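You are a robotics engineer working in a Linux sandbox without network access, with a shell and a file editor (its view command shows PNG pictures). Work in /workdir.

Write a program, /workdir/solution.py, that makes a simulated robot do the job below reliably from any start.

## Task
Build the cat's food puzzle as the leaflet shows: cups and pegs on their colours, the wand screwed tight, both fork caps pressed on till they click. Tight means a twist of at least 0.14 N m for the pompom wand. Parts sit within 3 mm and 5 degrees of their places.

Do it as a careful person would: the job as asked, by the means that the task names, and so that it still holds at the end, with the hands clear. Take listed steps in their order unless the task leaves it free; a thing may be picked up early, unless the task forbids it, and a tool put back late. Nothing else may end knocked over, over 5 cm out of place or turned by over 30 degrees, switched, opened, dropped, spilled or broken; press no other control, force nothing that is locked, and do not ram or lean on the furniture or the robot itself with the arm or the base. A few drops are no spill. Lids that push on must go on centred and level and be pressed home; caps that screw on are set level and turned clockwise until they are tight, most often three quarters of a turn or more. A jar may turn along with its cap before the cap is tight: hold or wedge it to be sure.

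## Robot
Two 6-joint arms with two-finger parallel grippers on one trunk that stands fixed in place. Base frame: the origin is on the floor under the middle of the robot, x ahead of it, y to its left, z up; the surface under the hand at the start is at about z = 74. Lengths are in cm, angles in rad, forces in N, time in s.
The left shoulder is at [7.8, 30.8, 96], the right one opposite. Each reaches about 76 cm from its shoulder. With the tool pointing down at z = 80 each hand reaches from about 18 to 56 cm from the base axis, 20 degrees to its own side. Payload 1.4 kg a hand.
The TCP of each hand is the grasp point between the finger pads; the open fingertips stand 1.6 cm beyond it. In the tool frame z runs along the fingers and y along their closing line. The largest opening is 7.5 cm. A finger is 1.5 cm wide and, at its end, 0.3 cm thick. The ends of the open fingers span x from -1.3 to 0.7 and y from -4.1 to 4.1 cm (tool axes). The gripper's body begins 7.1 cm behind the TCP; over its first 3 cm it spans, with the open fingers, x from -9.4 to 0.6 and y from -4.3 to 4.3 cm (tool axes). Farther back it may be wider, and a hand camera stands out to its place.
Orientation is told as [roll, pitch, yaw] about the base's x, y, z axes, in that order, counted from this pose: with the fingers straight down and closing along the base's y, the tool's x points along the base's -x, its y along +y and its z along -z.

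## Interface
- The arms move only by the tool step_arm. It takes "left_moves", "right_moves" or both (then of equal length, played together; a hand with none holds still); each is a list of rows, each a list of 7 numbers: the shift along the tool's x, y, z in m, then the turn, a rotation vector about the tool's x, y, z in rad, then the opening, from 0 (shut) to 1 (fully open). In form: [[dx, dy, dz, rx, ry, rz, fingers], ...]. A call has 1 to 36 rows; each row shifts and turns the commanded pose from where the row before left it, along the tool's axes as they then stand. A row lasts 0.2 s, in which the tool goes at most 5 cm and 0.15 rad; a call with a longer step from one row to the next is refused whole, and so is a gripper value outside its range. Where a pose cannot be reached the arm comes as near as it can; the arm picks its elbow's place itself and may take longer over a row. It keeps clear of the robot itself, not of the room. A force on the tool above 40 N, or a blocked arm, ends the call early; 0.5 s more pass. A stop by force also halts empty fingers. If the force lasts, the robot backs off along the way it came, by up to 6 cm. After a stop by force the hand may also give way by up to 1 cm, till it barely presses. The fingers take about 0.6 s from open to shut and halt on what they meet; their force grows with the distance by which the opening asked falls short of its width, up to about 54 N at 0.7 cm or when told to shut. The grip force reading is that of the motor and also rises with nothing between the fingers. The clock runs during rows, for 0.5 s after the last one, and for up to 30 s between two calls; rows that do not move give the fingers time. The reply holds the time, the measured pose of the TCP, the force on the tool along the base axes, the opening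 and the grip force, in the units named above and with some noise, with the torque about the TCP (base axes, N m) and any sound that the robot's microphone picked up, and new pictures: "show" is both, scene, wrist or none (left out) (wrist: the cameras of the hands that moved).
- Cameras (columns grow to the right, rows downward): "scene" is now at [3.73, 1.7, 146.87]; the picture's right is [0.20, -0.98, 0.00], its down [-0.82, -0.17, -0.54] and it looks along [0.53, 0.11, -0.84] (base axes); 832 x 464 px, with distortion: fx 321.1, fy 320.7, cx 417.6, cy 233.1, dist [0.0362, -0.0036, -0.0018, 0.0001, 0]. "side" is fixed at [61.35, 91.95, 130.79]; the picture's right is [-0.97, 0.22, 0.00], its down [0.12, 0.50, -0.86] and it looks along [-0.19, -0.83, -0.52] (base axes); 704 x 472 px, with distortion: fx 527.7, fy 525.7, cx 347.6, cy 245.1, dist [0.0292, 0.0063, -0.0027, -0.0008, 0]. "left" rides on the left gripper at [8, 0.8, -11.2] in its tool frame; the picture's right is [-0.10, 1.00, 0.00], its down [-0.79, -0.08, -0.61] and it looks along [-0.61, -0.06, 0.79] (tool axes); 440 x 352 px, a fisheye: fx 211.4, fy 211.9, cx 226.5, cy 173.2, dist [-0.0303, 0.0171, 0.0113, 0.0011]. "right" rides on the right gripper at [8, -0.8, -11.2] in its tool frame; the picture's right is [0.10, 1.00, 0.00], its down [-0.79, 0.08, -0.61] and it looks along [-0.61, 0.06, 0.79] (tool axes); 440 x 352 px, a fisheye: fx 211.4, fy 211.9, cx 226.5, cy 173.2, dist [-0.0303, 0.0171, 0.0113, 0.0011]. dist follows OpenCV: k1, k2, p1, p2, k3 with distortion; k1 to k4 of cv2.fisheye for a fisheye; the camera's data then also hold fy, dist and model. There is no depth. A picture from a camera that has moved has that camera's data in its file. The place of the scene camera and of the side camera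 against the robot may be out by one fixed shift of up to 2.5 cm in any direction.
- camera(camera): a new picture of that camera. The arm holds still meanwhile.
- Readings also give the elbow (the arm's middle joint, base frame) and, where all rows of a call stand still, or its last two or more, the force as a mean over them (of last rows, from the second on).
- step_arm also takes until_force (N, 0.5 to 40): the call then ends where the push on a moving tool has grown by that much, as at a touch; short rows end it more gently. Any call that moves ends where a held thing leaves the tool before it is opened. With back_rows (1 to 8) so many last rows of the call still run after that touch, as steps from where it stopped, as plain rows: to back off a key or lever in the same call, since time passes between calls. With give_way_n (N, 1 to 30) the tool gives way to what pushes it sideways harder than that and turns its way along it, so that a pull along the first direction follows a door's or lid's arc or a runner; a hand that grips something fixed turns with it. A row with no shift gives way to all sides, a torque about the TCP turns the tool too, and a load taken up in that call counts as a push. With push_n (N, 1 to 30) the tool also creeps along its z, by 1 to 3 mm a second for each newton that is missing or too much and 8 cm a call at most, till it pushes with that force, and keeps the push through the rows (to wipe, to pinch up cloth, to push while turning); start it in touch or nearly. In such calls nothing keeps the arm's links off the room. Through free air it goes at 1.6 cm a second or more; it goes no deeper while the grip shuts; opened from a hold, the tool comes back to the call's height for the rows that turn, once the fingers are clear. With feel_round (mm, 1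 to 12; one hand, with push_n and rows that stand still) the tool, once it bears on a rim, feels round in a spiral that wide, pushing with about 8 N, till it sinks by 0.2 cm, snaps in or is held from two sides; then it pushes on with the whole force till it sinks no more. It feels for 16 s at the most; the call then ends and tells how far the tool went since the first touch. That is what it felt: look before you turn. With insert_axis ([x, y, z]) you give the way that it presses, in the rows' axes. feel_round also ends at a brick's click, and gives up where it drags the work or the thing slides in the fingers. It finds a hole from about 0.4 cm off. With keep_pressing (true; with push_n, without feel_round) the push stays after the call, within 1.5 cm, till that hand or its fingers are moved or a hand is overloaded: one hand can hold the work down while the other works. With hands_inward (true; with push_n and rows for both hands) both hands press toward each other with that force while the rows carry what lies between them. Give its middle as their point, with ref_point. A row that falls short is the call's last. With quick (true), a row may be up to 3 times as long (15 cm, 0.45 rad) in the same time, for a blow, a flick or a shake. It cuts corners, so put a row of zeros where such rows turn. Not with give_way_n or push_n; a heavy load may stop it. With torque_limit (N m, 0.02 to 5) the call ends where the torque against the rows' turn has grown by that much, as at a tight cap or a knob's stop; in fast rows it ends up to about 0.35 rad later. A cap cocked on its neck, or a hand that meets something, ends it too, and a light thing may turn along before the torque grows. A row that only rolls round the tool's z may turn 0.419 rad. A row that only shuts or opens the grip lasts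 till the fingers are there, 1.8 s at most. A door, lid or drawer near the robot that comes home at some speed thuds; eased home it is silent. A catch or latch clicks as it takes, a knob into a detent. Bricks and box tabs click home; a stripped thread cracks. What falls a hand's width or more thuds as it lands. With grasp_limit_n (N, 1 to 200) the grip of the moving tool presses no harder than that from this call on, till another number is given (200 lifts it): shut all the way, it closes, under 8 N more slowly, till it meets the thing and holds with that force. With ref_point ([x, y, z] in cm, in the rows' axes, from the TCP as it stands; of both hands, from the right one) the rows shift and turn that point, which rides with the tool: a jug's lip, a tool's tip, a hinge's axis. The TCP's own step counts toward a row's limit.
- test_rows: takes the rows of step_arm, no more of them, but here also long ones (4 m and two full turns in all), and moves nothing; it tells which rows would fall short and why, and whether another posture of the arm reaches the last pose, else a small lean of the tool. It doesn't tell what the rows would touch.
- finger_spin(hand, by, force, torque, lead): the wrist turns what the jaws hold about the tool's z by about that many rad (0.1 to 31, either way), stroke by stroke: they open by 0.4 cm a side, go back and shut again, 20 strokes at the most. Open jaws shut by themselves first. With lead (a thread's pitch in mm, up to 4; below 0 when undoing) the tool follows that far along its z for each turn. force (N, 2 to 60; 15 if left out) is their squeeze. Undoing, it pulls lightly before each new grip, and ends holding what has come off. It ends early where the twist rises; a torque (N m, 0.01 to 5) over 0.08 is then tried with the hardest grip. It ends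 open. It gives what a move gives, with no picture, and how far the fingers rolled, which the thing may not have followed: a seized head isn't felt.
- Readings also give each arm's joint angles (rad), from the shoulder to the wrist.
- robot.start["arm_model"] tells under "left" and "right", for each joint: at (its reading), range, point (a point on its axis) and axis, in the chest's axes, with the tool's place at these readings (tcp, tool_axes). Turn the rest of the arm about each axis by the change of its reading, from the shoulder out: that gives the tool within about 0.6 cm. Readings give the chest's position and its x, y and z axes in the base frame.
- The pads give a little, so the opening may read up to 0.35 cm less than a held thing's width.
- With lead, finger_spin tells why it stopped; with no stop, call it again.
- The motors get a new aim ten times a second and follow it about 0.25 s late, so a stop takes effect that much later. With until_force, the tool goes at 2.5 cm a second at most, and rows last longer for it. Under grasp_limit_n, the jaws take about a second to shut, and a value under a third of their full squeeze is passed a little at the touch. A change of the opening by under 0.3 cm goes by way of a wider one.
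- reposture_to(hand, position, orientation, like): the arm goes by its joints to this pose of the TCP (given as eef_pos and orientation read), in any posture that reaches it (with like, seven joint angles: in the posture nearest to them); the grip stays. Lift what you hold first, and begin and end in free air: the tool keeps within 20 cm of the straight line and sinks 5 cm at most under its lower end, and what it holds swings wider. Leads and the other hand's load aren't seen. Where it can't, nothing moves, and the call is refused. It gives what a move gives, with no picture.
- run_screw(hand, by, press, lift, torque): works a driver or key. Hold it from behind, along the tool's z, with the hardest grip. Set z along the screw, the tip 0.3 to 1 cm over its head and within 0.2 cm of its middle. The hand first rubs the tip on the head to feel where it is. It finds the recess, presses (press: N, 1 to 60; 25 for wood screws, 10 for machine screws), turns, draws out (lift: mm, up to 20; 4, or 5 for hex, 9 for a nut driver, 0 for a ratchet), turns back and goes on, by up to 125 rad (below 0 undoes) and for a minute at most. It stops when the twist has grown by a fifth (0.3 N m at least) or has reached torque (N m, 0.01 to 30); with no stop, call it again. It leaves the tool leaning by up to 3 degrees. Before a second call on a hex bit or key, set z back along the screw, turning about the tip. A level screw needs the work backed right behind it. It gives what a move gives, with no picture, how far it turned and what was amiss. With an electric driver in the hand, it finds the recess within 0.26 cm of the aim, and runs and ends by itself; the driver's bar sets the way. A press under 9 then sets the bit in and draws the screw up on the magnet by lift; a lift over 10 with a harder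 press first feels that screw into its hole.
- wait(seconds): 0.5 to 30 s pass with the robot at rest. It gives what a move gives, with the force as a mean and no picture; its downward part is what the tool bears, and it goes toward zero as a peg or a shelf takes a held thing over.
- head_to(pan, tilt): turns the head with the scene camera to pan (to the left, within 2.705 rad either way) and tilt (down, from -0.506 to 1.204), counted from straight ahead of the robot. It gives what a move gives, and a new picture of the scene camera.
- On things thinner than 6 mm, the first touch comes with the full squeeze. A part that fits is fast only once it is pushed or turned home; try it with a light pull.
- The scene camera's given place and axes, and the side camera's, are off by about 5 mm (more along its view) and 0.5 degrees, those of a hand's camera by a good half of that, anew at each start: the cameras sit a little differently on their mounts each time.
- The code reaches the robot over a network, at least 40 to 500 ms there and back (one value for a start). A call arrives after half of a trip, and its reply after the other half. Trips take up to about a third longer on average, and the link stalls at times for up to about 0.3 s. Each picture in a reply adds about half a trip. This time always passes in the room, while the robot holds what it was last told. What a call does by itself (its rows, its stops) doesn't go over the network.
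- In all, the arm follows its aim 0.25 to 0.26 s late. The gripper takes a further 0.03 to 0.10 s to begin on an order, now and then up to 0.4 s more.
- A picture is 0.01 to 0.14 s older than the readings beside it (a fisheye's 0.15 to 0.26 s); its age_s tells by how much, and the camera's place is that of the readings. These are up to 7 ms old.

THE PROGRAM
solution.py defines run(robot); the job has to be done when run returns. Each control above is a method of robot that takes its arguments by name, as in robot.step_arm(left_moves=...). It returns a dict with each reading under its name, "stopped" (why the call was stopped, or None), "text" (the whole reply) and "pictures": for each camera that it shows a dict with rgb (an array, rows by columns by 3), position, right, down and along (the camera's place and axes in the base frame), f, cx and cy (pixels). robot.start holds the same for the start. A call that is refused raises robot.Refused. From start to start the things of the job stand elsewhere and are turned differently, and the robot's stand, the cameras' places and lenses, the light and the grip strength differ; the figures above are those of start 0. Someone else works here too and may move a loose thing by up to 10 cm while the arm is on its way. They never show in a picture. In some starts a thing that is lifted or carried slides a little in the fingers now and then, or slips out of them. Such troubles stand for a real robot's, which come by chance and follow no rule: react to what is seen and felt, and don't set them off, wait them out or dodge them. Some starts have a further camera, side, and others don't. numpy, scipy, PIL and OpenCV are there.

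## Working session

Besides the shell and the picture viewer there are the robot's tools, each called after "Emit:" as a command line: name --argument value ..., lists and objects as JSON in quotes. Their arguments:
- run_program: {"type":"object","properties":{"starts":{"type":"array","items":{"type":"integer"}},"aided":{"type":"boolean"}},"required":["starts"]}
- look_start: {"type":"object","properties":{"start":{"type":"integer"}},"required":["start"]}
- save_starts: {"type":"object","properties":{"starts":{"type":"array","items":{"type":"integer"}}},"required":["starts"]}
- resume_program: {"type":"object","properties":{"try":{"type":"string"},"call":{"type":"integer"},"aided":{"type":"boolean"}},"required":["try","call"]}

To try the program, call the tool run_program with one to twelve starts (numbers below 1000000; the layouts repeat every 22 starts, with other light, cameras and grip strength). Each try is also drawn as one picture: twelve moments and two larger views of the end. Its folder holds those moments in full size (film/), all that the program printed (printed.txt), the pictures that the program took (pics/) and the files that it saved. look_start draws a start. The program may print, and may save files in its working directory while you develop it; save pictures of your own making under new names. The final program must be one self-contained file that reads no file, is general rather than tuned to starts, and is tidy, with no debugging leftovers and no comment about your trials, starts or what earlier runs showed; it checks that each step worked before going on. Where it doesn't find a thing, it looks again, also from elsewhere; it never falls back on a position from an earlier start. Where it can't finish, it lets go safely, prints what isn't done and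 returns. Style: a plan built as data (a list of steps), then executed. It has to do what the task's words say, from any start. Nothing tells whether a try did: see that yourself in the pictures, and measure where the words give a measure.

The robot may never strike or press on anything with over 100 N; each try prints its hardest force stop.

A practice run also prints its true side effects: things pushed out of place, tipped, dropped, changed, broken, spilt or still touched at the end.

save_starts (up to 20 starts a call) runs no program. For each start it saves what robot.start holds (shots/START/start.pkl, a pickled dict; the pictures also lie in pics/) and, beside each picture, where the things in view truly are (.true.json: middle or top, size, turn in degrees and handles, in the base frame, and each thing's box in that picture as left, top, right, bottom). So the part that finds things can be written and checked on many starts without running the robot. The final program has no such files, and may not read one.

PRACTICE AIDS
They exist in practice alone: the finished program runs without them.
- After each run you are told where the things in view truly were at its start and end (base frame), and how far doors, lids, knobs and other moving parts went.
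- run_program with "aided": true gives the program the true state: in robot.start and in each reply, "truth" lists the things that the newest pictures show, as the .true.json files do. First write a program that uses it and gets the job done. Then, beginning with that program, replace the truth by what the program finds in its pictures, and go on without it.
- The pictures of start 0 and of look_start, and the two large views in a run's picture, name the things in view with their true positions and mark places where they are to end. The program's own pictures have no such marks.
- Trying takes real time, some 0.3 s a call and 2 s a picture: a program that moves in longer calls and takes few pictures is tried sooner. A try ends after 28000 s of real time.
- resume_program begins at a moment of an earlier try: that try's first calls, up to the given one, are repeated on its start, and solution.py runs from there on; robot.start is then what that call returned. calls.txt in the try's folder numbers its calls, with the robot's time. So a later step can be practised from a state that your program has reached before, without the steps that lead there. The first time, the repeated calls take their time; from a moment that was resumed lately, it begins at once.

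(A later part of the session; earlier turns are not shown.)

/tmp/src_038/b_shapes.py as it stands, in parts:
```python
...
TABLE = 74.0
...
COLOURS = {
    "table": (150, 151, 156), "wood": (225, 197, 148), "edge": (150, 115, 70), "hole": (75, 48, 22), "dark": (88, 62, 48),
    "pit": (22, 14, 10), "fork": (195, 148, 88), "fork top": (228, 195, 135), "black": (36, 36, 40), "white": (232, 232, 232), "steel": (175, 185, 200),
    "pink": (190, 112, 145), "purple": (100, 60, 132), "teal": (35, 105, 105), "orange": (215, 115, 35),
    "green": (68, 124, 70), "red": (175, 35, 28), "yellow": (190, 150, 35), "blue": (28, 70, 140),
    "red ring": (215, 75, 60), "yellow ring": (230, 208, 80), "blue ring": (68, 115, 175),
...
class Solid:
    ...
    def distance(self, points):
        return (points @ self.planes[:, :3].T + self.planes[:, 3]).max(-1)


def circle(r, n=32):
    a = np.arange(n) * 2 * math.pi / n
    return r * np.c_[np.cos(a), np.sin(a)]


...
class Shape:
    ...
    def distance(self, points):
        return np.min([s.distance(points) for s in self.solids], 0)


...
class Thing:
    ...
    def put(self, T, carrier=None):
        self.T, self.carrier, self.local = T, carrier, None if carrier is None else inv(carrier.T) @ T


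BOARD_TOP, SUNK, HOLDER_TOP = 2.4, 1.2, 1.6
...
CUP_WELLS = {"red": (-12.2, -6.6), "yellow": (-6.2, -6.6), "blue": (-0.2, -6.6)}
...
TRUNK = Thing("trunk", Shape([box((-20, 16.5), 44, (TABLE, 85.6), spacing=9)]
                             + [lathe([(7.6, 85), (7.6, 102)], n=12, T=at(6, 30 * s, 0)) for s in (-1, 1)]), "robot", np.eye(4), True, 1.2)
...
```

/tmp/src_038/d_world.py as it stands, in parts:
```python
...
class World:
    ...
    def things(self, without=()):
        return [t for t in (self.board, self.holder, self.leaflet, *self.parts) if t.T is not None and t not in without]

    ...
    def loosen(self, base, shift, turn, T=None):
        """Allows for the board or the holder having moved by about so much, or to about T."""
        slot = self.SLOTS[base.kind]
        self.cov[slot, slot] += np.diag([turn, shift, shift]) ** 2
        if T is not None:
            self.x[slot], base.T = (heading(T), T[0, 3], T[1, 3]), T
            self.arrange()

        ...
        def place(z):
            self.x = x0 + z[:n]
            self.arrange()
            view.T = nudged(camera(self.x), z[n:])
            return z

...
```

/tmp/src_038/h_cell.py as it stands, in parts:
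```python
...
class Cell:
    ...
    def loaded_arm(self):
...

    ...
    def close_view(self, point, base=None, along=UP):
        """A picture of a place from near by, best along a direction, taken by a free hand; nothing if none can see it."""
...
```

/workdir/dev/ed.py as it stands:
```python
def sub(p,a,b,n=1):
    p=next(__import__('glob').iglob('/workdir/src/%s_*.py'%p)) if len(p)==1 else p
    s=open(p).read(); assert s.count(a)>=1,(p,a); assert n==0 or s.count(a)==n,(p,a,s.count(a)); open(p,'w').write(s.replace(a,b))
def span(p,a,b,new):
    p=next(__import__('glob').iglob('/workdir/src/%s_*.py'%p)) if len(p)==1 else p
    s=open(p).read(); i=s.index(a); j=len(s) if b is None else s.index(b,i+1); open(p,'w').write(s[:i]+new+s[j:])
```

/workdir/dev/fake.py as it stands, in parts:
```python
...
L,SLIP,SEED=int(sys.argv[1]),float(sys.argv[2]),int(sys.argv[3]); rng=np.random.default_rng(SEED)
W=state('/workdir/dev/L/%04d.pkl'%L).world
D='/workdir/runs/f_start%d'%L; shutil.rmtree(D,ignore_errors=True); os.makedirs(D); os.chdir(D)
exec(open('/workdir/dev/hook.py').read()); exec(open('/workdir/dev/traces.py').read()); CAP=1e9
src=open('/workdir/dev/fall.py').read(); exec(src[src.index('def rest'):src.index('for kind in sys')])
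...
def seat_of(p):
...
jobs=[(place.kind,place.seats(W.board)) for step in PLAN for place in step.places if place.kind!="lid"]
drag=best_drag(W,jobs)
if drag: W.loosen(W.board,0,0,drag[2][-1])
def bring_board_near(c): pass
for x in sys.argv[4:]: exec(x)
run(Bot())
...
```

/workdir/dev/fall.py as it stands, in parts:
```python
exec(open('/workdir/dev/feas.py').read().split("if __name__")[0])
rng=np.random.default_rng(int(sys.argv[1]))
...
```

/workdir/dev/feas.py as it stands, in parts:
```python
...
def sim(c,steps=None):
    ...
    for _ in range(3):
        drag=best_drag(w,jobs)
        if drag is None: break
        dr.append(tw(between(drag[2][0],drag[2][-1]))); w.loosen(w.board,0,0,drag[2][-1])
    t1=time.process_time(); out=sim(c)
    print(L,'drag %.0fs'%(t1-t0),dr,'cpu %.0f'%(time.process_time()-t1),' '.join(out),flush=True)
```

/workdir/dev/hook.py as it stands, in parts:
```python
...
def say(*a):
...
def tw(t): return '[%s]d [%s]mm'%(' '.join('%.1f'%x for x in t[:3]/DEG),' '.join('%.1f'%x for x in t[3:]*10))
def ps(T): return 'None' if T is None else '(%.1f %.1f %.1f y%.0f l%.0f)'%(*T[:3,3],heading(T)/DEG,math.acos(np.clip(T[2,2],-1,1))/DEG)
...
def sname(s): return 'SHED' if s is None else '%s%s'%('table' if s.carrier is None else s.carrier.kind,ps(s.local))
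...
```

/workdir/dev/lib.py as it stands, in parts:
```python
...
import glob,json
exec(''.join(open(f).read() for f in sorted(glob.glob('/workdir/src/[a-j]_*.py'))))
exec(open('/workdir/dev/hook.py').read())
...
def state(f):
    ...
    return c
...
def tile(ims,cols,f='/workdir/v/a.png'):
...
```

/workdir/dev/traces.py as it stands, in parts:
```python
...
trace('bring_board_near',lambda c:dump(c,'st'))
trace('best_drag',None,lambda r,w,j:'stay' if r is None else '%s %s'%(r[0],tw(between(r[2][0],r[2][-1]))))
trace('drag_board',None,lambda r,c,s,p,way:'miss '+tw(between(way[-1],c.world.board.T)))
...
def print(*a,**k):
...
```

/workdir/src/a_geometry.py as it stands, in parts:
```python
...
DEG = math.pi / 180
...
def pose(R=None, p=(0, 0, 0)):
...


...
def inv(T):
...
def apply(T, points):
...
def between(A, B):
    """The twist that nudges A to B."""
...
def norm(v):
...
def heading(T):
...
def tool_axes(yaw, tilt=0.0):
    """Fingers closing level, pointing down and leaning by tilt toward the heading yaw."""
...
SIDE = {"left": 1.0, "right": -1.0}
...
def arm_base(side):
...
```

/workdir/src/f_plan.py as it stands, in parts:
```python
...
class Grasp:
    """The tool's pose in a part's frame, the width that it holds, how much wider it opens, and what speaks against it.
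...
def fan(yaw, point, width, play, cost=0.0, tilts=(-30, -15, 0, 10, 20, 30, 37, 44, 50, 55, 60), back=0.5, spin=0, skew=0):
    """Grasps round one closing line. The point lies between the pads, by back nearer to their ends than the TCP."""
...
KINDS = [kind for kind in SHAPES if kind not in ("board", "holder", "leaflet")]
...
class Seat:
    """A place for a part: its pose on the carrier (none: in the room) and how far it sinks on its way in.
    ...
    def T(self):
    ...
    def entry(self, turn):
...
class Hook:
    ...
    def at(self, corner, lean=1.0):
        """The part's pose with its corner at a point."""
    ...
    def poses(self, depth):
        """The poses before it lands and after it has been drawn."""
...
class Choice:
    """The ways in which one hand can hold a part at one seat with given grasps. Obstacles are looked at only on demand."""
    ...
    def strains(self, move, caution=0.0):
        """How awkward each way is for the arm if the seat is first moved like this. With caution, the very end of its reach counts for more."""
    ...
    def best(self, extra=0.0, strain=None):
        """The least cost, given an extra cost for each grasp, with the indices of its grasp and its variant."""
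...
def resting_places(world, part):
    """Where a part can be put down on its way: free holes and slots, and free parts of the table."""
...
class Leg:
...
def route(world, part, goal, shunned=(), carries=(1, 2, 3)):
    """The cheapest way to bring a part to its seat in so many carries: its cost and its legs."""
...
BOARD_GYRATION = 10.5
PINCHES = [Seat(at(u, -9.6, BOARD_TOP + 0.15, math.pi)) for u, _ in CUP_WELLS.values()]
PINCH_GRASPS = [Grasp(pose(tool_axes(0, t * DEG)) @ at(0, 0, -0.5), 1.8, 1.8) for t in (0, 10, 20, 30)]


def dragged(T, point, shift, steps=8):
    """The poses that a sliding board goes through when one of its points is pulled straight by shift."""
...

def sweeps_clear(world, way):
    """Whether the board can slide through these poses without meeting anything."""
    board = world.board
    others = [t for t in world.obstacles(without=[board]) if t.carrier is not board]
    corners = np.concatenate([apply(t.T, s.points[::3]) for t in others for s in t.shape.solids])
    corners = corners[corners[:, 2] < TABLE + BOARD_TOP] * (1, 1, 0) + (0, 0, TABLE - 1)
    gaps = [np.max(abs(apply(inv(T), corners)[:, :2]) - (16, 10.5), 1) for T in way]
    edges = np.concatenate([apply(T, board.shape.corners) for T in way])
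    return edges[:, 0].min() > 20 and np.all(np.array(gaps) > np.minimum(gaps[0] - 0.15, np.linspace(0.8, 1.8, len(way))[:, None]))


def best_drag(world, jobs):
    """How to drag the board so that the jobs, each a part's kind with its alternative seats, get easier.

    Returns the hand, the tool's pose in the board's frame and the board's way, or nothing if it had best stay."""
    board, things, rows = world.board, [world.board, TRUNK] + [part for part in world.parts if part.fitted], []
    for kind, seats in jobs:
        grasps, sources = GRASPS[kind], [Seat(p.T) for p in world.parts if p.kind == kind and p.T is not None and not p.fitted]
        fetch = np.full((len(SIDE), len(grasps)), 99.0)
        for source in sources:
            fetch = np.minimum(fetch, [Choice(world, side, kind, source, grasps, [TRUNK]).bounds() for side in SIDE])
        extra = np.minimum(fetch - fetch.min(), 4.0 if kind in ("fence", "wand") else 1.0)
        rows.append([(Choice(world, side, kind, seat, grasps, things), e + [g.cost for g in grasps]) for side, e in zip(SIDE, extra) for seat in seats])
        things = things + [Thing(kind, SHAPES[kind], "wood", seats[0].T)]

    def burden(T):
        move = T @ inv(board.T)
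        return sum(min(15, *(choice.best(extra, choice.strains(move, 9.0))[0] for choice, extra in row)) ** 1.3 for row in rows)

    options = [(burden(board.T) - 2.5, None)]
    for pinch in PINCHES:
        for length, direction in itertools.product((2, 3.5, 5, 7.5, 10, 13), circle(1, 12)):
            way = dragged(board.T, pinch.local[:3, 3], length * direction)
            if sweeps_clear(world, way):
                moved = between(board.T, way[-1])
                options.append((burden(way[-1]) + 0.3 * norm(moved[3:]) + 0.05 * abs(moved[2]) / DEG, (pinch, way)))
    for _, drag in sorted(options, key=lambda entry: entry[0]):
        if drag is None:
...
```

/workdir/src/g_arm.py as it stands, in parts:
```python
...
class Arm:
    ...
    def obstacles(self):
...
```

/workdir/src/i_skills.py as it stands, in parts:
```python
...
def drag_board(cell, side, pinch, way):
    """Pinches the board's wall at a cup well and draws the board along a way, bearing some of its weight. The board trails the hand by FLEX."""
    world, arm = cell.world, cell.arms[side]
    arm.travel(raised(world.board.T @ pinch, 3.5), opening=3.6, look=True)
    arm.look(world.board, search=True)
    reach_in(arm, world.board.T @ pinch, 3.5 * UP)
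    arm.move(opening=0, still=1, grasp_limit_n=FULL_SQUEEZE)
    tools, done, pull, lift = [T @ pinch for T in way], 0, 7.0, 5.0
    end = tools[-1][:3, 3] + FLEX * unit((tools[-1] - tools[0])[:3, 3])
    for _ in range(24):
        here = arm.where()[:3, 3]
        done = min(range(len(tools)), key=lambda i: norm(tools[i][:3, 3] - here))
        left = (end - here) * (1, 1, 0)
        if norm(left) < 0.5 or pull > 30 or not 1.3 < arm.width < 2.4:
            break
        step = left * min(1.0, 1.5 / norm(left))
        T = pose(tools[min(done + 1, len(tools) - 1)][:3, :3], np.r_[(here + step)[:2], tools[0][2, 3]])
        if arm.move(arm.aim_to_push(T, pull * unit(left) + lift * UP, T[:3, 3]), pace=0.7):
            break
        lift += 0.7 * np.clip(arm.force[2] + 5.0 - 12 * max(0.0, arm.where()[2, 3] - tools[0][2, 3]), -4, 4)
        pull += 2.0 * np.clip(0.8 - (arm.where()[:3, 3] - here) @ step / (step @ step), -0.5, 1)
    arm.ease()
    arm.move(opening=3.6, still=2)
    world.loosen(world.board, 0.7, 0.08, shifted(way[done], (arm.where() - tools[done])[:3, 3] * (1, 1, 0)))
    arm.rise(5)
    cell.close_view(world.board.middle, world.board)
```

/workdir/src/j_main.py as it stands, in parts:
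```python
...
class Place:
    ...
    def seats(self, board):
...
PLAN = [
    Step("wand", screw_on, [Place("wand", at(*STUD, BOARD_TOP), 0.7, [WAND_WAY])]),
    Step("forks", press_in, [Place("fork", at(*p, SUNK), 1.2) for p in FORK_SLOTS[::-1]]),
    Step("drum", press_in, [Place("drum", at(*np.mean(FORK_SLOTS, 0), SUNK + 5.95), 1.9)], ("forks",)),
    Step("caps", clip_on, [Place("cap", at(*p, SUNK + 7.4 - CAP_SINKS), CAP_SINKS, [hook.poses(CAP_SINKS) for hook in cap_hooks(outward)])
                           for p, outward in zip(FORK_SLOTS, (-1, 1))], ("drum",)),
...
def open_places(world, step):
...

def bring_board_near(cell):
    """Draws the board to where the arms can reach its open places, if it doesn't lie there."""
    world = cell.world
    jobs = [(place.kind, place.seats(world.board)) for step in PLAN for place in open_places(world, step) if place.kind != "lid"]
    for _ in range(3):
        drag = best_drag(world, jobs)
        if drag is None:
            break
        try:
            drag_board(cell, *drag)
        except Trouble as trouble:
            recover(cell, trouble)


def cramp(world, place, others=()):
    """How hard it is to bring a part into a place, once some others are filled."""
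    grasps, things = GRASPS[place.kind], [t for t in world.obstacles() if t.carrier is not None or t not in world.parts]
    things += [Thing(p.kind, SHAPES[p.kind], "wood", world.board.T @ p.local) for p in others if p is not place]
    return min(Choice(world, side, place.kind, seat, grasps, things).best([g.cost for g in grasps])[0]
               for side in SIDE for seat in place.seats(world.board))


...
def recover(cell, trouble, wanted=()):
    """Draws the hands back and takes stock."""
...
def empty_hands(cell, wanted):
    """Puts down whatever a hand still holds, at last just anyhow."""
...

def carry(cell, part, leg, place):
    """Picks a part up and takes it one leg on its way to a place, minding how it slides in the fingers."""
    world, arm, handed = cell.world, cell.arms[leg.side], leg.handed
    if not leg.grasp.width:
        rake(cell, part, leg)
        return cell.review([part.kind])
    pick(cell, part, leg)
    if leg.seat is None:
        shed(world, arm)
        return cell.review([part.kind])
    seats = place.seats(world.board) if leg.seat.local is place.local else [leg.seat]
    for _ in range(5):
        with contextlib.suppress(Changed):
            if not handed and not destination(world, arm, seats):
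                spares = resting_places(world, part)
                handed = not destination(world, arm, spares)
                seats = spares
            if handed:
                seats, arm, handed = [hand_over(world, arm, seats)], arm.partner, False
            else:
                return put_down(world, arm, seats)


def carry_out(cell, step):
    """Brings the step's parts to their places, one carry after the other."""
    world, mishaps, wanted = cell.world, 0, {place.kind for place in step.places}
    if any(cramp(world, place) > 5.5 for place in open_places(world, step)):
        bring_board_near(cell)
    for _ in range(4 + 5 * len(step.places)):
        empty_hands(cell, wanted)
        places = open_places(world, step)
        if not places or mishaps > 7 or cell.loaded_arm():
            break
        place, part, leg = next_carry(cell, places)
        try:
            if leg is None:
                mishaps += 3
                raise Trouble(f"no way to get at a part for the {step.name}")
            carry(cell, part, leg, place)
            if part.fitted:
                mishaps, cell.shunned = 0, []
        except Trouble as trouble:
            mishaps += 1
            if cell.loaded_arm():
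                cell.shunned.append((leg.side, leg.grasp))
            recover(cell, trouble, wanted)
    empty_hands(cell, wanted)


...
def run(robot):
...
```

```bash
cd /workdir && cat > /tmp/map.py <<'E'
def topmap(w,extra=(),S=7):
    im=np.full((int(150*S),int(100*S),3),200,np.uint8).transpose(1,0,2).copy()
    P=lambda p:(int((75-p[1])*S),int((95-p[0])*S))
    for t in w.things()+list(extra):
        for s in t.shape.solids:
            pts=cv2.convexHull(np.array([P(p) for p in apply(t.T,s.corners)],np.int32)); col=COLOURS.get(s.colour or t.colour,(0,0,0))
            cv2.fillConvexPoly(im,pts,tuple(int(x) for x in col)); cv2.polylines(im,[pts],True,(0,0,0))
    for st in PLAN:
        for pl in st.places: cv2.circle(im,P((w.board.T@pl.local)[:3,3]),3,(255,0,0),-1)
    for pin in PINCHES: cv2.circle(im,P((w.board.T@pin.local)[:3,3]),3,(0,0,255),-1)
    for s in SIDE:
        for r in (7.6,50,60): cv2.circle(im,P(arm_base(s)),int(r*S),(90,90,90),1)
    cv2.line(im,P((16.5,44)),P((16.5,-44)),(0,0,0))
    return im
E
cat > /tmp/s90.py <<'E'
exec(open('/workdir/dev/lib.py').read()); exec(open('/tmp/map.py').read())
a=state('/workdir/runs/038_start90/st/0296.pkl').world; b=state('/workdir/dev/L/0018.pkl').world; a0=state('/workdir/dev/L/0002.pkl').world
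tile([topmap(a0,S=5),topmap(a,S=5),topmap(b,S=5)],2)
E
python3 /tmp/s90.py
```

```text
(no output)
```

View /workdir/v/a.png

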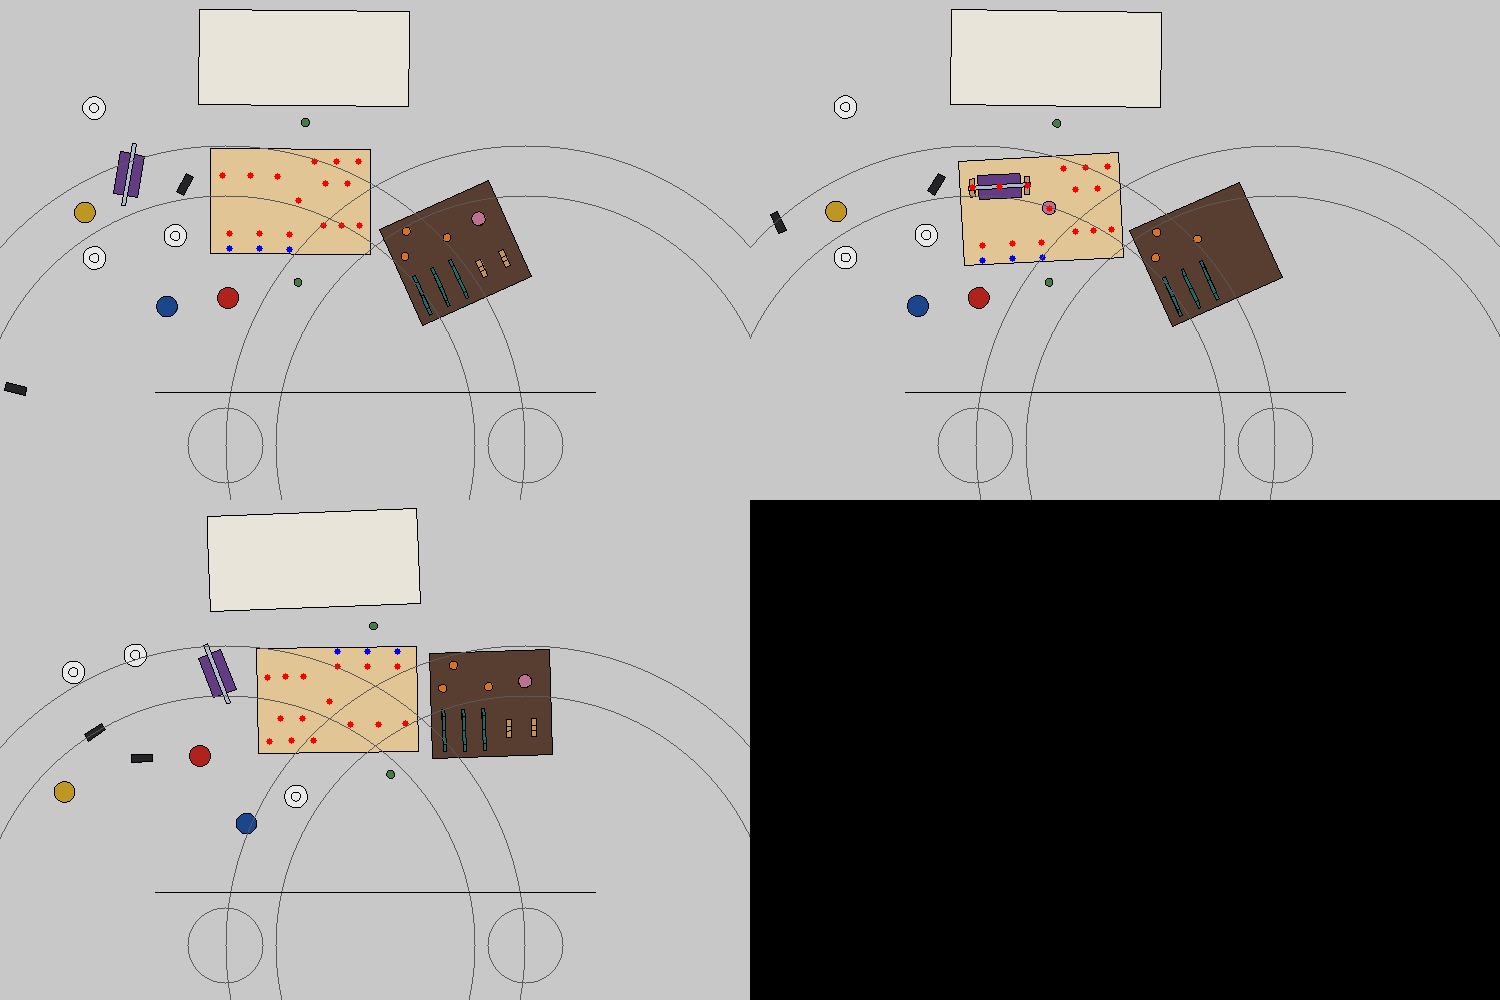

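```bash
cd /workdir && python3 - <<'E'
exec(open('/workdir/dev/ed.py').read())
sub('f','''PINCHES = [Seat(at(u, -9.6, BOARD_TOP + 0.15, math.pi)) for u, _ in CUP_WELLS.values()]
PINCH_GRASPS = [Grasp(pose(tool_axes(0, t * DEG)) @ at(0, 0, -0.5), 1.8, 1.8) for t in (0, 10, 20, 30)]
''','''PINCHES = [at(u, -9.6, BOARD_TOP + 0.15) for u, _ in CUP_WELLS.values()] + [at(u, -6.6, BOARD_TOP + 0.15, math.pi / 2) for u in (-9.2, -3.2)]
PINCH_GRASPS = fan(0, (0, 0, 0), 1.8, 1.8, tilts=(0, 10, 20, 30, 38, 44))
''')
span('f','def sweeps_clear(','def best_drag(','''def in_the_way(world, way):
    """What the board would meet on sliding through these poses."""
    def meets(thing):
        corners = apply(thing.T, np.concatenate([s.points[::3] for s in thing.shape.solids]))
        corners = corners[corners[:, 2] < TABLE + BOARD_TOP]
        gaps = [np.max(abs(apply(inv(T), corners)[:, :2]) - (16, 10.5), 1) for T in way]
        return np.any(np.array(gaps) < np.minimum(gaps[0] - 0.15, np.linspace(0.8, 1.8, len(way))[:, None]))

    return [t for t in world.obstacles(without=[world.board, TRUNK]) if t is not TRUNK and t.carrier is not world.board and meets(t)]


def way_aside(world, part, shunned):
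    """The leg that takes a loose part to a resting place well away from the board; nothing if there is no easy one."""
    board, options = world.board, [(7.0, None)]
    for seat in resting_places(world, part):
        apart = board.shape.distance(apply(inv(board.T), [seat.T[:3, 3]]))[0]
        if seat.carrier is world.holder or apart > 9 and abs((seat.T - board.T)[1, 3]) > 22:
            cost, legs = route(world, part, seat, shunned, (1,))
            options += [(cost + seat.cost / 2, leg) for leg in legs]
    return min(options, key=lambda entry: entry[0])[1]


''')
span('f','''    options = [(burden(board.T) - 2.5, None)]''',None,'''    def hold(pinch, way):
        seat = Seat(pinch, board, via=[inv(board.T @ pinch) @ T @ pinch for T in way[2::2]])
        choices = [Choice(world, side, "board", seat, PINCH_GRASPS, world.obstacles(without=[board, *in_the_way(world, way)])) for side in SIDE]
        (cost, g, s), choice = min(((c.best(), c) for c in choices), key=lambda entry: entry[0][0])
        return (choice.side, inv(board.T) @ choice.tools[g, s]) if cost < 3.5 else None

    @functools.cache
    def aside(thing):
        return way_aside(world, thing, shunned) if thing in world.parts and thing.carrier is None else None

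    options = [(burden(board.T) - 2.5, None, None)]
    for pinch in (p for p in PINCHES if hold(p, [board.T])):
        for length, direction in itertools.product((2, 4, 7, 10, 13), circle(1, 12)):
            way = dragged(board.T, pinch[:3, 3], length * direction)
            moved, blockers = between(board.T, way[-1]), in_the_way(world, way)
            if apply(way[-1], board.shape.corners)[:, 0].min() > 20 and len(blockers) < 3 and all(map(aside, blockers)):
                options.append((burden(way[-1]) + 0.3 * norm(moved[3:]) + 0.05 * abs(moved[2]) / DEG + 6 * len(blockers), pinch, way))
    for _, pinch, way in sorted(options, key=lambda entry: entry[0]):
        if way is None:
            return None
        if grip := hold(pinch, way):
            return *grip, way
''')
sub('f','def best_drag(world, jobs):','def best_drag(world, jobs, shunned):')
sub('f','''    Returns the hand, the tool's pose in the board's frame and the board's way, or nothing if it had best stay."""''',
'''    Returns the hand, the tool's pose in the board's frame and the board's way, or nothing if it had best stay. Loose parts may be in that way."""''')
sub('f','''    return [t for t in world.obstacles(without=[world.board, TRUNK]) if t is not TRUNK and t.carrier is not world.board and meets(t)]''',
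'''    return [t for t in world.obstacles(without=[world.board]) if t is not TRUNK and t.carrier is not world.board and meets(t)]''')
span('j','def bring_board_near(','def cramp(','')
sub('j','''def carry(cell, part, leg, place):
    """Picks a part up and takes it one leg on its way to a place, minding how it slides in the fingers."""''','''def carry(cell, part, leg, place=None):
    """Picks a part up and takes it one leg on its way, perhaps to a place, minding how it slides in the fingers."""''')
sub('j','''    seats = place.seats(world.board) if leg.seat.local is place.local else [leg.seat]''','''    seats = place.seats(world.board) if place and leg.seat.local is place.local else [leg.seat]''')
sub('j','''def carry_out(cell, step):''','''def bring_board_near(cell):
    """Draws the board to where the arms can reach its open places, if it doesn't lie there. Loose parts in its way are set aside first."""
    world = cell.world
    jobs = [(place.kind, place.seats(world.board)) for step in PLAN for place in open_places(world, step) if place.kind != "lid"]
    for _ in range(4):
        drag = best_drag(world, jobs, cell.shunned)
        if drag is None:
            break
        try:
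            for part in in_the_way(world, drag[2]):
                if leg := way_aside(world, part, cell.shunned):
                    carry(cell, part, leg)
            if not cell.loaded_arm() and not in_the_way(world, drag[2]):
                drag_board(cell, *drag)
        except Trouble as trouble:
            recover(cell, trouble, KINDS)
        empty_hands(cell, KINDS)


def carry_out(cell, step):''')
sub('i','''or not 1.3 < arm.width < 2.4:''','''or not 1.3 < arm.width < 2.8:''')
sub('i','''Pinches the board's wall at a cup well''','''Pinches a wall of one of the board's cup wells''')
sub('/workdir/dev/traces.py',"lambda r,w,j:'stay' if r is None else '%s %s'%(r[0],tw(between(r[2][0],r[2][-1])))","lambda r,w,j,s:'stay' if r is None else '%s %s %s'%(r[0],tw(between(r[2][0],r[2][-1])),[t.kind for t in in_the_way(w,r[2])])")
sub('/workdir/dev/feas.py','''        drag=best_drag(w,jobs)
        if drag is None: break
''','''        drag=best_drag(w,jobs,[])
        if drag is None: break
        for p in in_the_way(w,drag[2]):
            l=way_aside(w,p,[]); dr.append(p.kind+'>'+sname(l.seat)); p.put(l.seat.T,l.seat.carrier)
        dr.append(drag[0][0]+ps(drag[1])+str(len(in_the_way(w,drag[2]))))
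''')
sub('/workdir/dev/feas.py',"t1=time.process_time(); out=sim(c)","t1=time.process_time(); out=sim(c) if len(sys.argv)<3 else [str([round(float(cramp(w,p,[q for s in PLAN[:i+1] for q in s.places if q.kind!='lid' and (s is not st or p.kind!='cap')])),1) for p in st.places]) for i,st in enumerate(PLAN[:-1])]")
sub('/workdir/dev/fake.py','''drag=best_drag(W,jobs)
if drag: W.loosen(W.board,0,0,drag[2][-1])
def bring_board_near(c): pass
''','''def drag_board(c,side,pinch,way):
    M=way[-1]@inv(c.world.board.T); on=[p for p in W.parts if seat_of(p) is not None and W.board.shape.distance(apply(inv(W.board.T),[p.middle*(1,1,0)+(0,0,75)]))[0]<0]
    say('### DRAG',tw(between(way[0],way[-1]))); B=M@W.board.T; W.x[W.SLOTS['board']]=heading(B),B[0,3],B[1,3]; W.board.T=B
    for p in on: p.T=M@p.T
    c.world.loosen(c.world.board,.7,.08,way[-1]); c.close_view(c.world.board.middle,c.world.board)
''')
E
(python3 dev/feas.py '[2,18,0,1,3,4,5,6,7,8,9]' c > /tmp/fa.txt 2>&1 &); python3 dev/feas.py '[10,11,12,13,14,15,16,17,19,20,21]' c > /tmp/fb.txt 2>&1; cat /tmp/fa.txt /tmp/fb.txt
```

```text
Still running in the background as job /tmp/bash_jobs.1000/aeda1d5eb76e (pid 15291).
```

```bash
cd /workdir; cat /tmp/fa.txt /tmp/fb.txt; ps aux | grep feas | head
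```

```text
2 drag 87s ['short peg>holder(-2.6 8.0 0.4 y0 l0)', 'l(-0.2 -9.6 3.0 y-180 l180)0', '[0.0 0.0 -8.0]d [-61.9 21.7 0.0]mm'] cpu 8 [0.1] [0.6, 0.6] [0.4] [1.6, 2.0] [0.5, 0.5, 0.2, 0.2, 0.3] [0.9, 0.4, 0.4] [0.8, 0.8, 1.0]
18 drag 97s ['lid>table(36.0 33.0 74.0 y0 l0)', 'short peg>holder(-4.9 3.5 0.4 y0 l0)', 'l(-3.2 -6.3 2.9 y90 l136)0', '[0.0 0.0 -17.6]d [-117.6 18.6 0.0]mm'] cpu 11 [0.1] [0.2, 0.1] [0.1] [0.9, 1.1] [0.3, 0.3, 0.2, 0.1, 0.1] [0.6, 0.6, 0.6] [1.1, 1.3, 1.3]
0 drag 129s ['l(-0.3 -9.6 3.0 y180 l170)0', '[0.0 0.0 -1.6]d [-99.8 -2.7 0.0]mm'] cpu 13 [0.1] [0.6, 0.2] [0.2] [1.3, 1.6] [0.5, 0.5, 0.2, 0.2, 0.2] [1.0, 0.4, 0.4] [0.7, 0.8, 0.9]
1 drag 160s ['l(-9.2 -6.7 3.0 y-90 l170)0', '[0.0 0.0 6.7]d [-50.4 43.5 0.0]mm'] cpu 10 [0.3] [0.6, 0.4] [0.5] [1.6, 1.9] [0.6, 0.6, 0.8, 0.4, 0.4] [0.9, 0.6, 0.6] [0.7, 0.8, 0.9]
3 drag 152s ['l(-0.2 -9.6 3.0 y180 l180)0', '[0.0 0.0 -0.8]d [-39.9 -1.4 0.0]mm'] cpu 10 [0.2] [0.6, 0.4] [0.4] [1.6, 1.8] [0.6, 0.6, 0.7, 0.4, 0.4] [1.0, 0.7, 0.6] [0.7, 0.8, 0.9]
4 drag 107s ['r(-0.3 -9.6 3.0 y180 l170)0', '[0.0 0.0 -26.5]d [-57.0 -9.2 0.0]mm'] cpu 14 [0.1] [0.4, 0.1] [0.1] [1.1, 1.4] [0.5, 0.6, 0.1, 0.2, 0.3] [1.0, 0.6, 0.7] [0.7, 0.8, 1.0]
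5 drag 105s ['l(-6.2 -9.6 3.0 y-180 l180)0', '[0.0 0.0 15.2]d [-49.0 -7.1 0.0]mm'] cpu 7 [0.1] [0.6, 0.2] [0.3] [1.3, 1.7] [0.7, 0.6, 0.2, 0.4, 0.5] [1.0, 0.6, 0.8] [0.7, 0.8, 0.9]
6 drag 69s [] cpu 9 [0.1] [0.2, 0.2] [0.2] [1.6, 1.2] [0.4, 0.4, 0.1, 0.1, 0.1] [0.6, 0.6, 0.6] [1.3, 0.9, 0.7]
11 drag 138s ['l(-6.4 -9.6 3.0 y180 l160)0', '[0.0 0.0 16.5]d [-44.4 -6.5 0.0]mm'] cpu 11 [0.4] [1.1, 0.7] [0.9] [1.9, 3.5] [0.7, 0.6, 1.2, 0.5, 0.5] [0.9, 0.7, 0.7] [0.9, 1.1, 1.4]
12 drag 108s ['l(-3.2 -6.7 3.0 y-90 l170)0', '[0.0 0.0 7.9]d [-65.6 9.1 0.0]mm'] cpu 8 [0.2] [0.5, 0.4] [0.5] [1.6, 1.5] [0.7, 0.6, 0.4, 0.4, 0.5] [1.0, 0.7, 0.7] [0.8, 0.8, 1.0]
13 drag 58s [] cpu 14 [0.1] [0.2, 0.2] [0.2] [1.0, 1.1] [0.3, 0.3, 0.1, 0.1, 0.1] [0.5, 0.5, 0.5] [1.3, 1.3, 0.9]
15 drag 67s [] cpu 11 [0.2] [0.7, 0.4] [0.4] [2.4, 1.4] [0.5, 0.3, 0.1, 0.1, 0.1] [0.6, 0.4, 0.4] [1.5, 1.3, 1.0]
16 drag 99s ['l(-3.2 -6.3 3.0 y90 l150)0', '[0.0 0.0 -27.4]d [-101.5 -19.9 0.0]mm'] cpu 14 [0.1] [0.4, 0.1] [0.1] [1.1, 1.4] [0.5, 0.6, 0.1, 0.2, 0.3] [1.0, 0.7, 0.9] [0.7, 0.7, 0.9]
17 drag 74s [] cpu 15 [0.1] [0.2, 0.4] [0.4] [1.8, 1.4] [0.4, 0.4, 0.1, 0.1, 0.1] [1.1, 0.4, 0.4] [1.2, 0.8, 0.8]
19 drag 152s ['r(-12.2 -9.6 3.0 y180 l180)0', '[0.0 0.0 -15.9]d [-36.9 -0.9 0.0]mm'] cpu 14 [0.1] [0.5, 0.1] [0.1] [1.1, 1.4] [0.6, 0.6, 0.1, 0.2, 0.3] [1.0, 0.6, 0.8] [0.7, 0.8, 0.9]
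20 drag 86s ['l(-3.2 -6.7 3.0 y-90 l170)0', '[0.0 0.0 6.6]d [-67.0 7.8 0.0]mm'] cpu 7 [0.1] [0.5, 0.4] [0.4] [1.5, 1.4] [0.7, 0.6, 0.3, 0.3, 0.5] [1.0, 0.6, 0.7] [0.8, 0.8, 1.0]
21 drag 104s ['l(-0.4 -9.6 3.0 y180 l160)0', '[0.0 0.0 -0.8]d [-69.9 -1.4 0.0]mm'] cpu 12 [0.3] [0.8, 0.5] [0.6] [1.7, 2.4] [0.6, 0.6, 0.6, 0.3, 0.3] [1.0, 0.6, 0.5] [0.7, 0.9, 1.0]
agent    15446  0.0  0.0   4320  2660 ?        S    08:30   0:00 grep feas
```

```bash
cd /workdir && pkill -f feas.py; cat > /tmp/bd.py <<'E'
exec(open('/workdir/dev/lib.py').read())
import cProfile,pstats
w=state('/workdir/dev/L/0003.pkl').world
jobs=[(place.kind,place.seats(w.board)) for step in PLAN for place in step.places if place.kind!="lid"]
cProfile.run('d=best_drag(w,jobs,[])','/tmp/p'); pstats.Stats('/tmp/p').sort_stats('cumtime').print_stats(14)
E
python3 /tmp/bd.py | tail -22 | cut -c1-140; sed -n '/^def best_drag/,$p' src/f_plan.py
```

```text
         7060303 function calls (7059763 primitive calls) in 72.245 seconds

   Ordered by: cumulative time
   List reduced from 215 to 14 due to restriction <14>

   ncalls  tottime  percall  cumtime  percall filename:lineno(function)
        1    0.000    0.000   72.283   72.283 {built-in method builtins.exec}
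        1    0.001    0.001   72.282   72.282 <string>:1(<module>)
        1    0.020    0.020   72.282   72.282 <string>:1551(best_drag)
     4824    1.817    0.000   47.736    0.010 <string>:1250(best)
     6009    0.043    0.000   36.405    0.006 <string>:1057(clearance)
     6009    9.801    0.002   36.269    0.006 <string>:1043(gaps)
      102    0.002    0.000   32.290    0.317 <string>:1565(burden)
      102    0.004    0.000   32.285    0.317 {built-in method builtins.sum}
     5610    0.048    0.000   32.241    0.006 <string>:1567(<genexpr>)
  698/207    0.003    0.000   30.875    0.149 {built-in method builtins.all}
        6    0.000    0.000   30.873    5.146 <string>:1575(aside)
        4    0.004    0.001   30.873    7.718 <string>:1540(way_aside)
       51    0.068    0.001   30.742    0.603 <string>:1401(route)
      936    0.040    0.000   29.630    0.032 <string>:1274(variant)


def best_drag(world, jobs, shunned):
    """How to drag the board so that the jobs, each a part's kind with its alternative seats, get easier.

    Returns the hand, the tool's pose in the board's frame and the board's way, or nothing if it had best stay. Loose parts may be in that way."""
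    board, things, rows = world.board, [world.board, TRUNK] + [part for part in world.parts if part.fitted], []
    for kind, seats in jobs:
        grasps, sources = GRASPS[kind], [Seat(p.T) for p in world.parts if p.kind == kind and p.T is not None and not p.fitted]
        fetch = np.full((len(SIDE), len(grasps)), 99.0)
        for source in sources:
            fetch = np.minimum(fetch, [Choice(world, side, kind, source, grasps, [TRUNK]).bounds() for side in SIDE])
        extra = np.minimum(fetch - fetch.min(), 4.0 if kind in ("fence", "wand") else 1.0)
        rows.append([(Choice(world, side, kind, seat, grasps, things), e + [g.cost for g in grasps]) for side, e in zip(SIDE, extra) for seat in seats])
        things = things + [Thing(kind, SHAPES[kind], "wood", seats[0].T)]

    def burden(T):
        move = T @ inv(board.T)
        return sum(min(15, *(choice.best(extra, choice.strains(move, 9.0))[0] for choice, extra in row)) ** 1.3 for row in rows)

    def hold(pinch, way):
        seat = Seat(pinch, board, via=[inv(board.T @ pinch) @ T @ pinch for T in way[2::2]])
        choices = [Choice(world, side, "board", seat, PINCH_GRASPS, world.obstacles(without=[board, *in_the_way(world, way)])) for side in SIDE]
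        (cost, g, s), choice = min(((c.best(), c) for c in choices), key=lambda entry: entry[0][0])
        return (choice.side, inv(board.T) @ choice.tools[g, s]) if cost < 3.5 else None

    @functools.cache
    def aside(thing):
        return way_aside(world, thing, shunned) if thing in world.parts and thing.carrier is None else None

    options = [(burden(board.T) - 2.5, None, None)]
    for pinch in (p for p in PINCHES if hold(p, [board.T])):
        for length, direction in itertools.product((2, 4, 7, 10, 13), circle(1, 12)):
            way = dragged(board.T, pinch[:3, 3], length * direction)
            moved, blockers = between(board.T, way[-1]), in_the_way(world, way)
            if apply(way[-1], board.shape.corners)[:, 0].min() > 20 and len(blockers) < 3 and all(map(aside, blockers)):
                options.append((burden(way[-1]) + 0.3 * norm(moved[3:]) + 0.05 * abs(moved[2]) / DEG + 6 * len(blockers), pinch, way))
    for _, pinch, way in sorted(options, key=lambda entry: entry[0]):
        if way is None:
            return None
        if grip := hold(pinch, way):
            return *grip, way
```

```bash
cd /workdir && python3 - <<'E'
exec(open('/workdir/dev/ed.py').read())
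span('f','''    def burden(T):
        move = T @ inv(board.T)''',None,'''    def burdens(T):
        move = T @ inv(board.T)
        return np.array([min(15, *(choice.best(extra, choice.strains(move, 9.0))[0] for choice, extra in row)) for row in rows]) ** 1.3

    def hold(pinch, way):
        seat = Seat(pinch, board, via=[inv(board.T @ pinch) @ T @ pinch for T in way[2::2]])
        near = world.obstacles(without=[board, *in_the_way(world, way)])
        choices = [Choice(world, side, "board", seat, PINCH_GRASPS, near) for side in SIDE]
        (cost, g, s), choice = min(((c.best(), c) for c in choices), key=lambda entry: entry[0][0])
        return (choice.side, inv(board.T) @ choice.tools[g, s]) if cost < 3.5 else None

    present, loose, options = burdens(board.T), [part for part in world.parts if part.carrier is None], []
    for pinch in (p for p in PINCHES if present.max() > 4.5 and hold(p, [board.T])):
        for length, direction in itertools.product((2, 4, 7, 10, 13), circle(1, 12)):
            way = dragged(board.T, pinch[:3, 3], length * direction)
            moved, blockers = between(board.T, way[-1]), in_the_way(world, way)
            fee = 2.5 + 0.3 * norm(moved[3:]) + 0.05 * abs(moved[2]) / DEG + 6 * len(blockers)
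            if apply(way[-1], board.shape.corners)[:, 0].min() > 20 and set(blockers) <= set(loose) and fee < np.maximum(present - 1.5, 0).sum():
                options.append((burdens(way[-1]).sum() + fee - present.sum(), pinch, way))
    movable = functools.cache(lambda part: way_aside(world, part, shunned))
    for loss, pinch, way in sorted(options, key=lambda entry: entry[0]):
        if loss < 0 and (grip := hold(pinch, way)) and all(map(movable, in_the_way(world, way))):
            return *grip, way
''')
E
cat > /tmp/bd.py <<'E'
exec(open('/workdir/dev/lib.py').read().replace("exec(''.join(","exec((lambda s:s.replace('    for pinch in (p for p in PINCHES if present','    print(present.round(1))\\n    for pinch in (p for p in PINCHES if present'))(''.join(").replace("*.py'))))","*.py')))))"))
for L in eval(sys.argv[1]):
  w=state('/workdir/dev/L/%04d.pkl'%L).world; t0=time.process_time()
  jobs=[(place.kind,place.seats(w.board)) for step in PLAN for place in step.places if place.kind!="lid"]
  for _ in range(3):
    d=best_drag(w,jobs,[]); print(L,'%.0fs'%(time.process_time()-t0),d and tw(between(d[2][0],d[2][-1])),flush=True)
    if not d: break
    for p in in_the_way(w,d[2]): l=way_aside(w,p,[]); p.put(l.seat.T,l.seat.carrier)
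    w.loosen(w.board,0,0,d[2][-1])
E
(timeout 400 python3 dev/fake.py 18 0 1 'ONLY=["none"]' > /tmp/fake18.txt 2>&1 &); timeout 300 python3 /tmp/bd.py '[2,3,13,19]'; cat /tmp/fake18.txt;  grep -a -E '!!!!|END|###|Trace|best_drag|pick|Error' runs/f_start18/say.txt | cut -c1-200
```

```text
[ 1.8 33.8  3.4  1.6 33.8 33.8  1.   0.9  1.4  0.7  1.   1.9  1.2  1.2  0.7  0.7  1.1]
2 45s [0.0 0.0 -8.0]d [-61.9 21.7 0.0]mm
[1.3 2.  1.6 1.2 2.4 3.4 1.  0.8 0.3 0.3 0.3 1.9 0.8 0.9 0.7 0.7 1. ]
2 55s None
[0.9 2.6 2.3 1.9 3.5 4.4 1.7 1.6 1.5 1.  0.9 1.5 0.8 0.7 0.7 0.8 1. ]
3 7s None
[0.2 0.3 0.2 1.3 2.4 1.7 0.2 0.2 0.1 0.1 0.1 1.3 0.7 0.8 1.9 1.5 0.9]
13 11s None
[0.1 1.1 0.2 1.2 1.5 1.9 1.8 0.7 0.2 0.6 1.1 1.7 1.6 5.  1.1 1.5 1.7]
19 39s [0.0 0.0 -15.9]d [-36.9 -0.9 0.0]mm
[0.1 1.2 0.3 1.2 1.4 1.9 0.9 0.6 0.2 0.3 0.5 1.5 0.6 0.8 0.7 0.9 1.5]
19 52s None
  16   52s   = best_drag left [0.0 0.0 -17.6]d [-117.6 18.6 0.0]mm ['lid', 'short peg']
  16   52s   pick lid
  22   62s   picked lag [-0.  0.  0.] F [0, 0, 0] Tq [0, 0, 0.0] w 1.65 0 
  30   71s   pick short peg
  36   83s   picked lag [-0. -0.  0.] F [0, 0, 0] Tq [0, 0, 0.0] w 1.5 0 
  54  104s   ### DRAG [0.0 0.0 -17.6]d [-117.6 18.6 0.0]mm
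```

```bash
cd /workdir && sed -i 's/present.max() > 4.5/present.max() > 3.8/' src/f_plan.py && cp -r src /tmp/src_041 && sleep 20; cat /tmp/fake18.txt; grep -a -E '!!!!|END|###|Trace|best_drag|Error' runs/f_start18/say.txt | cut -c1-200; pkill -f fake.py; ./mk.sh 'CAP=5000'
```

```text
  16   52s   = best_drag left [0.0 0.0 -17.6]d [-117.6 18.6 0.0]mm ['lid', 'short peg']
  54  104s   ### DRAG [0.0 0.0 -17.6]d [-117.6 18.6 0.0]mm
  57  114s   = best_drag stay
  64  149s  recover !!!! Trouble: not every part is in its place
```

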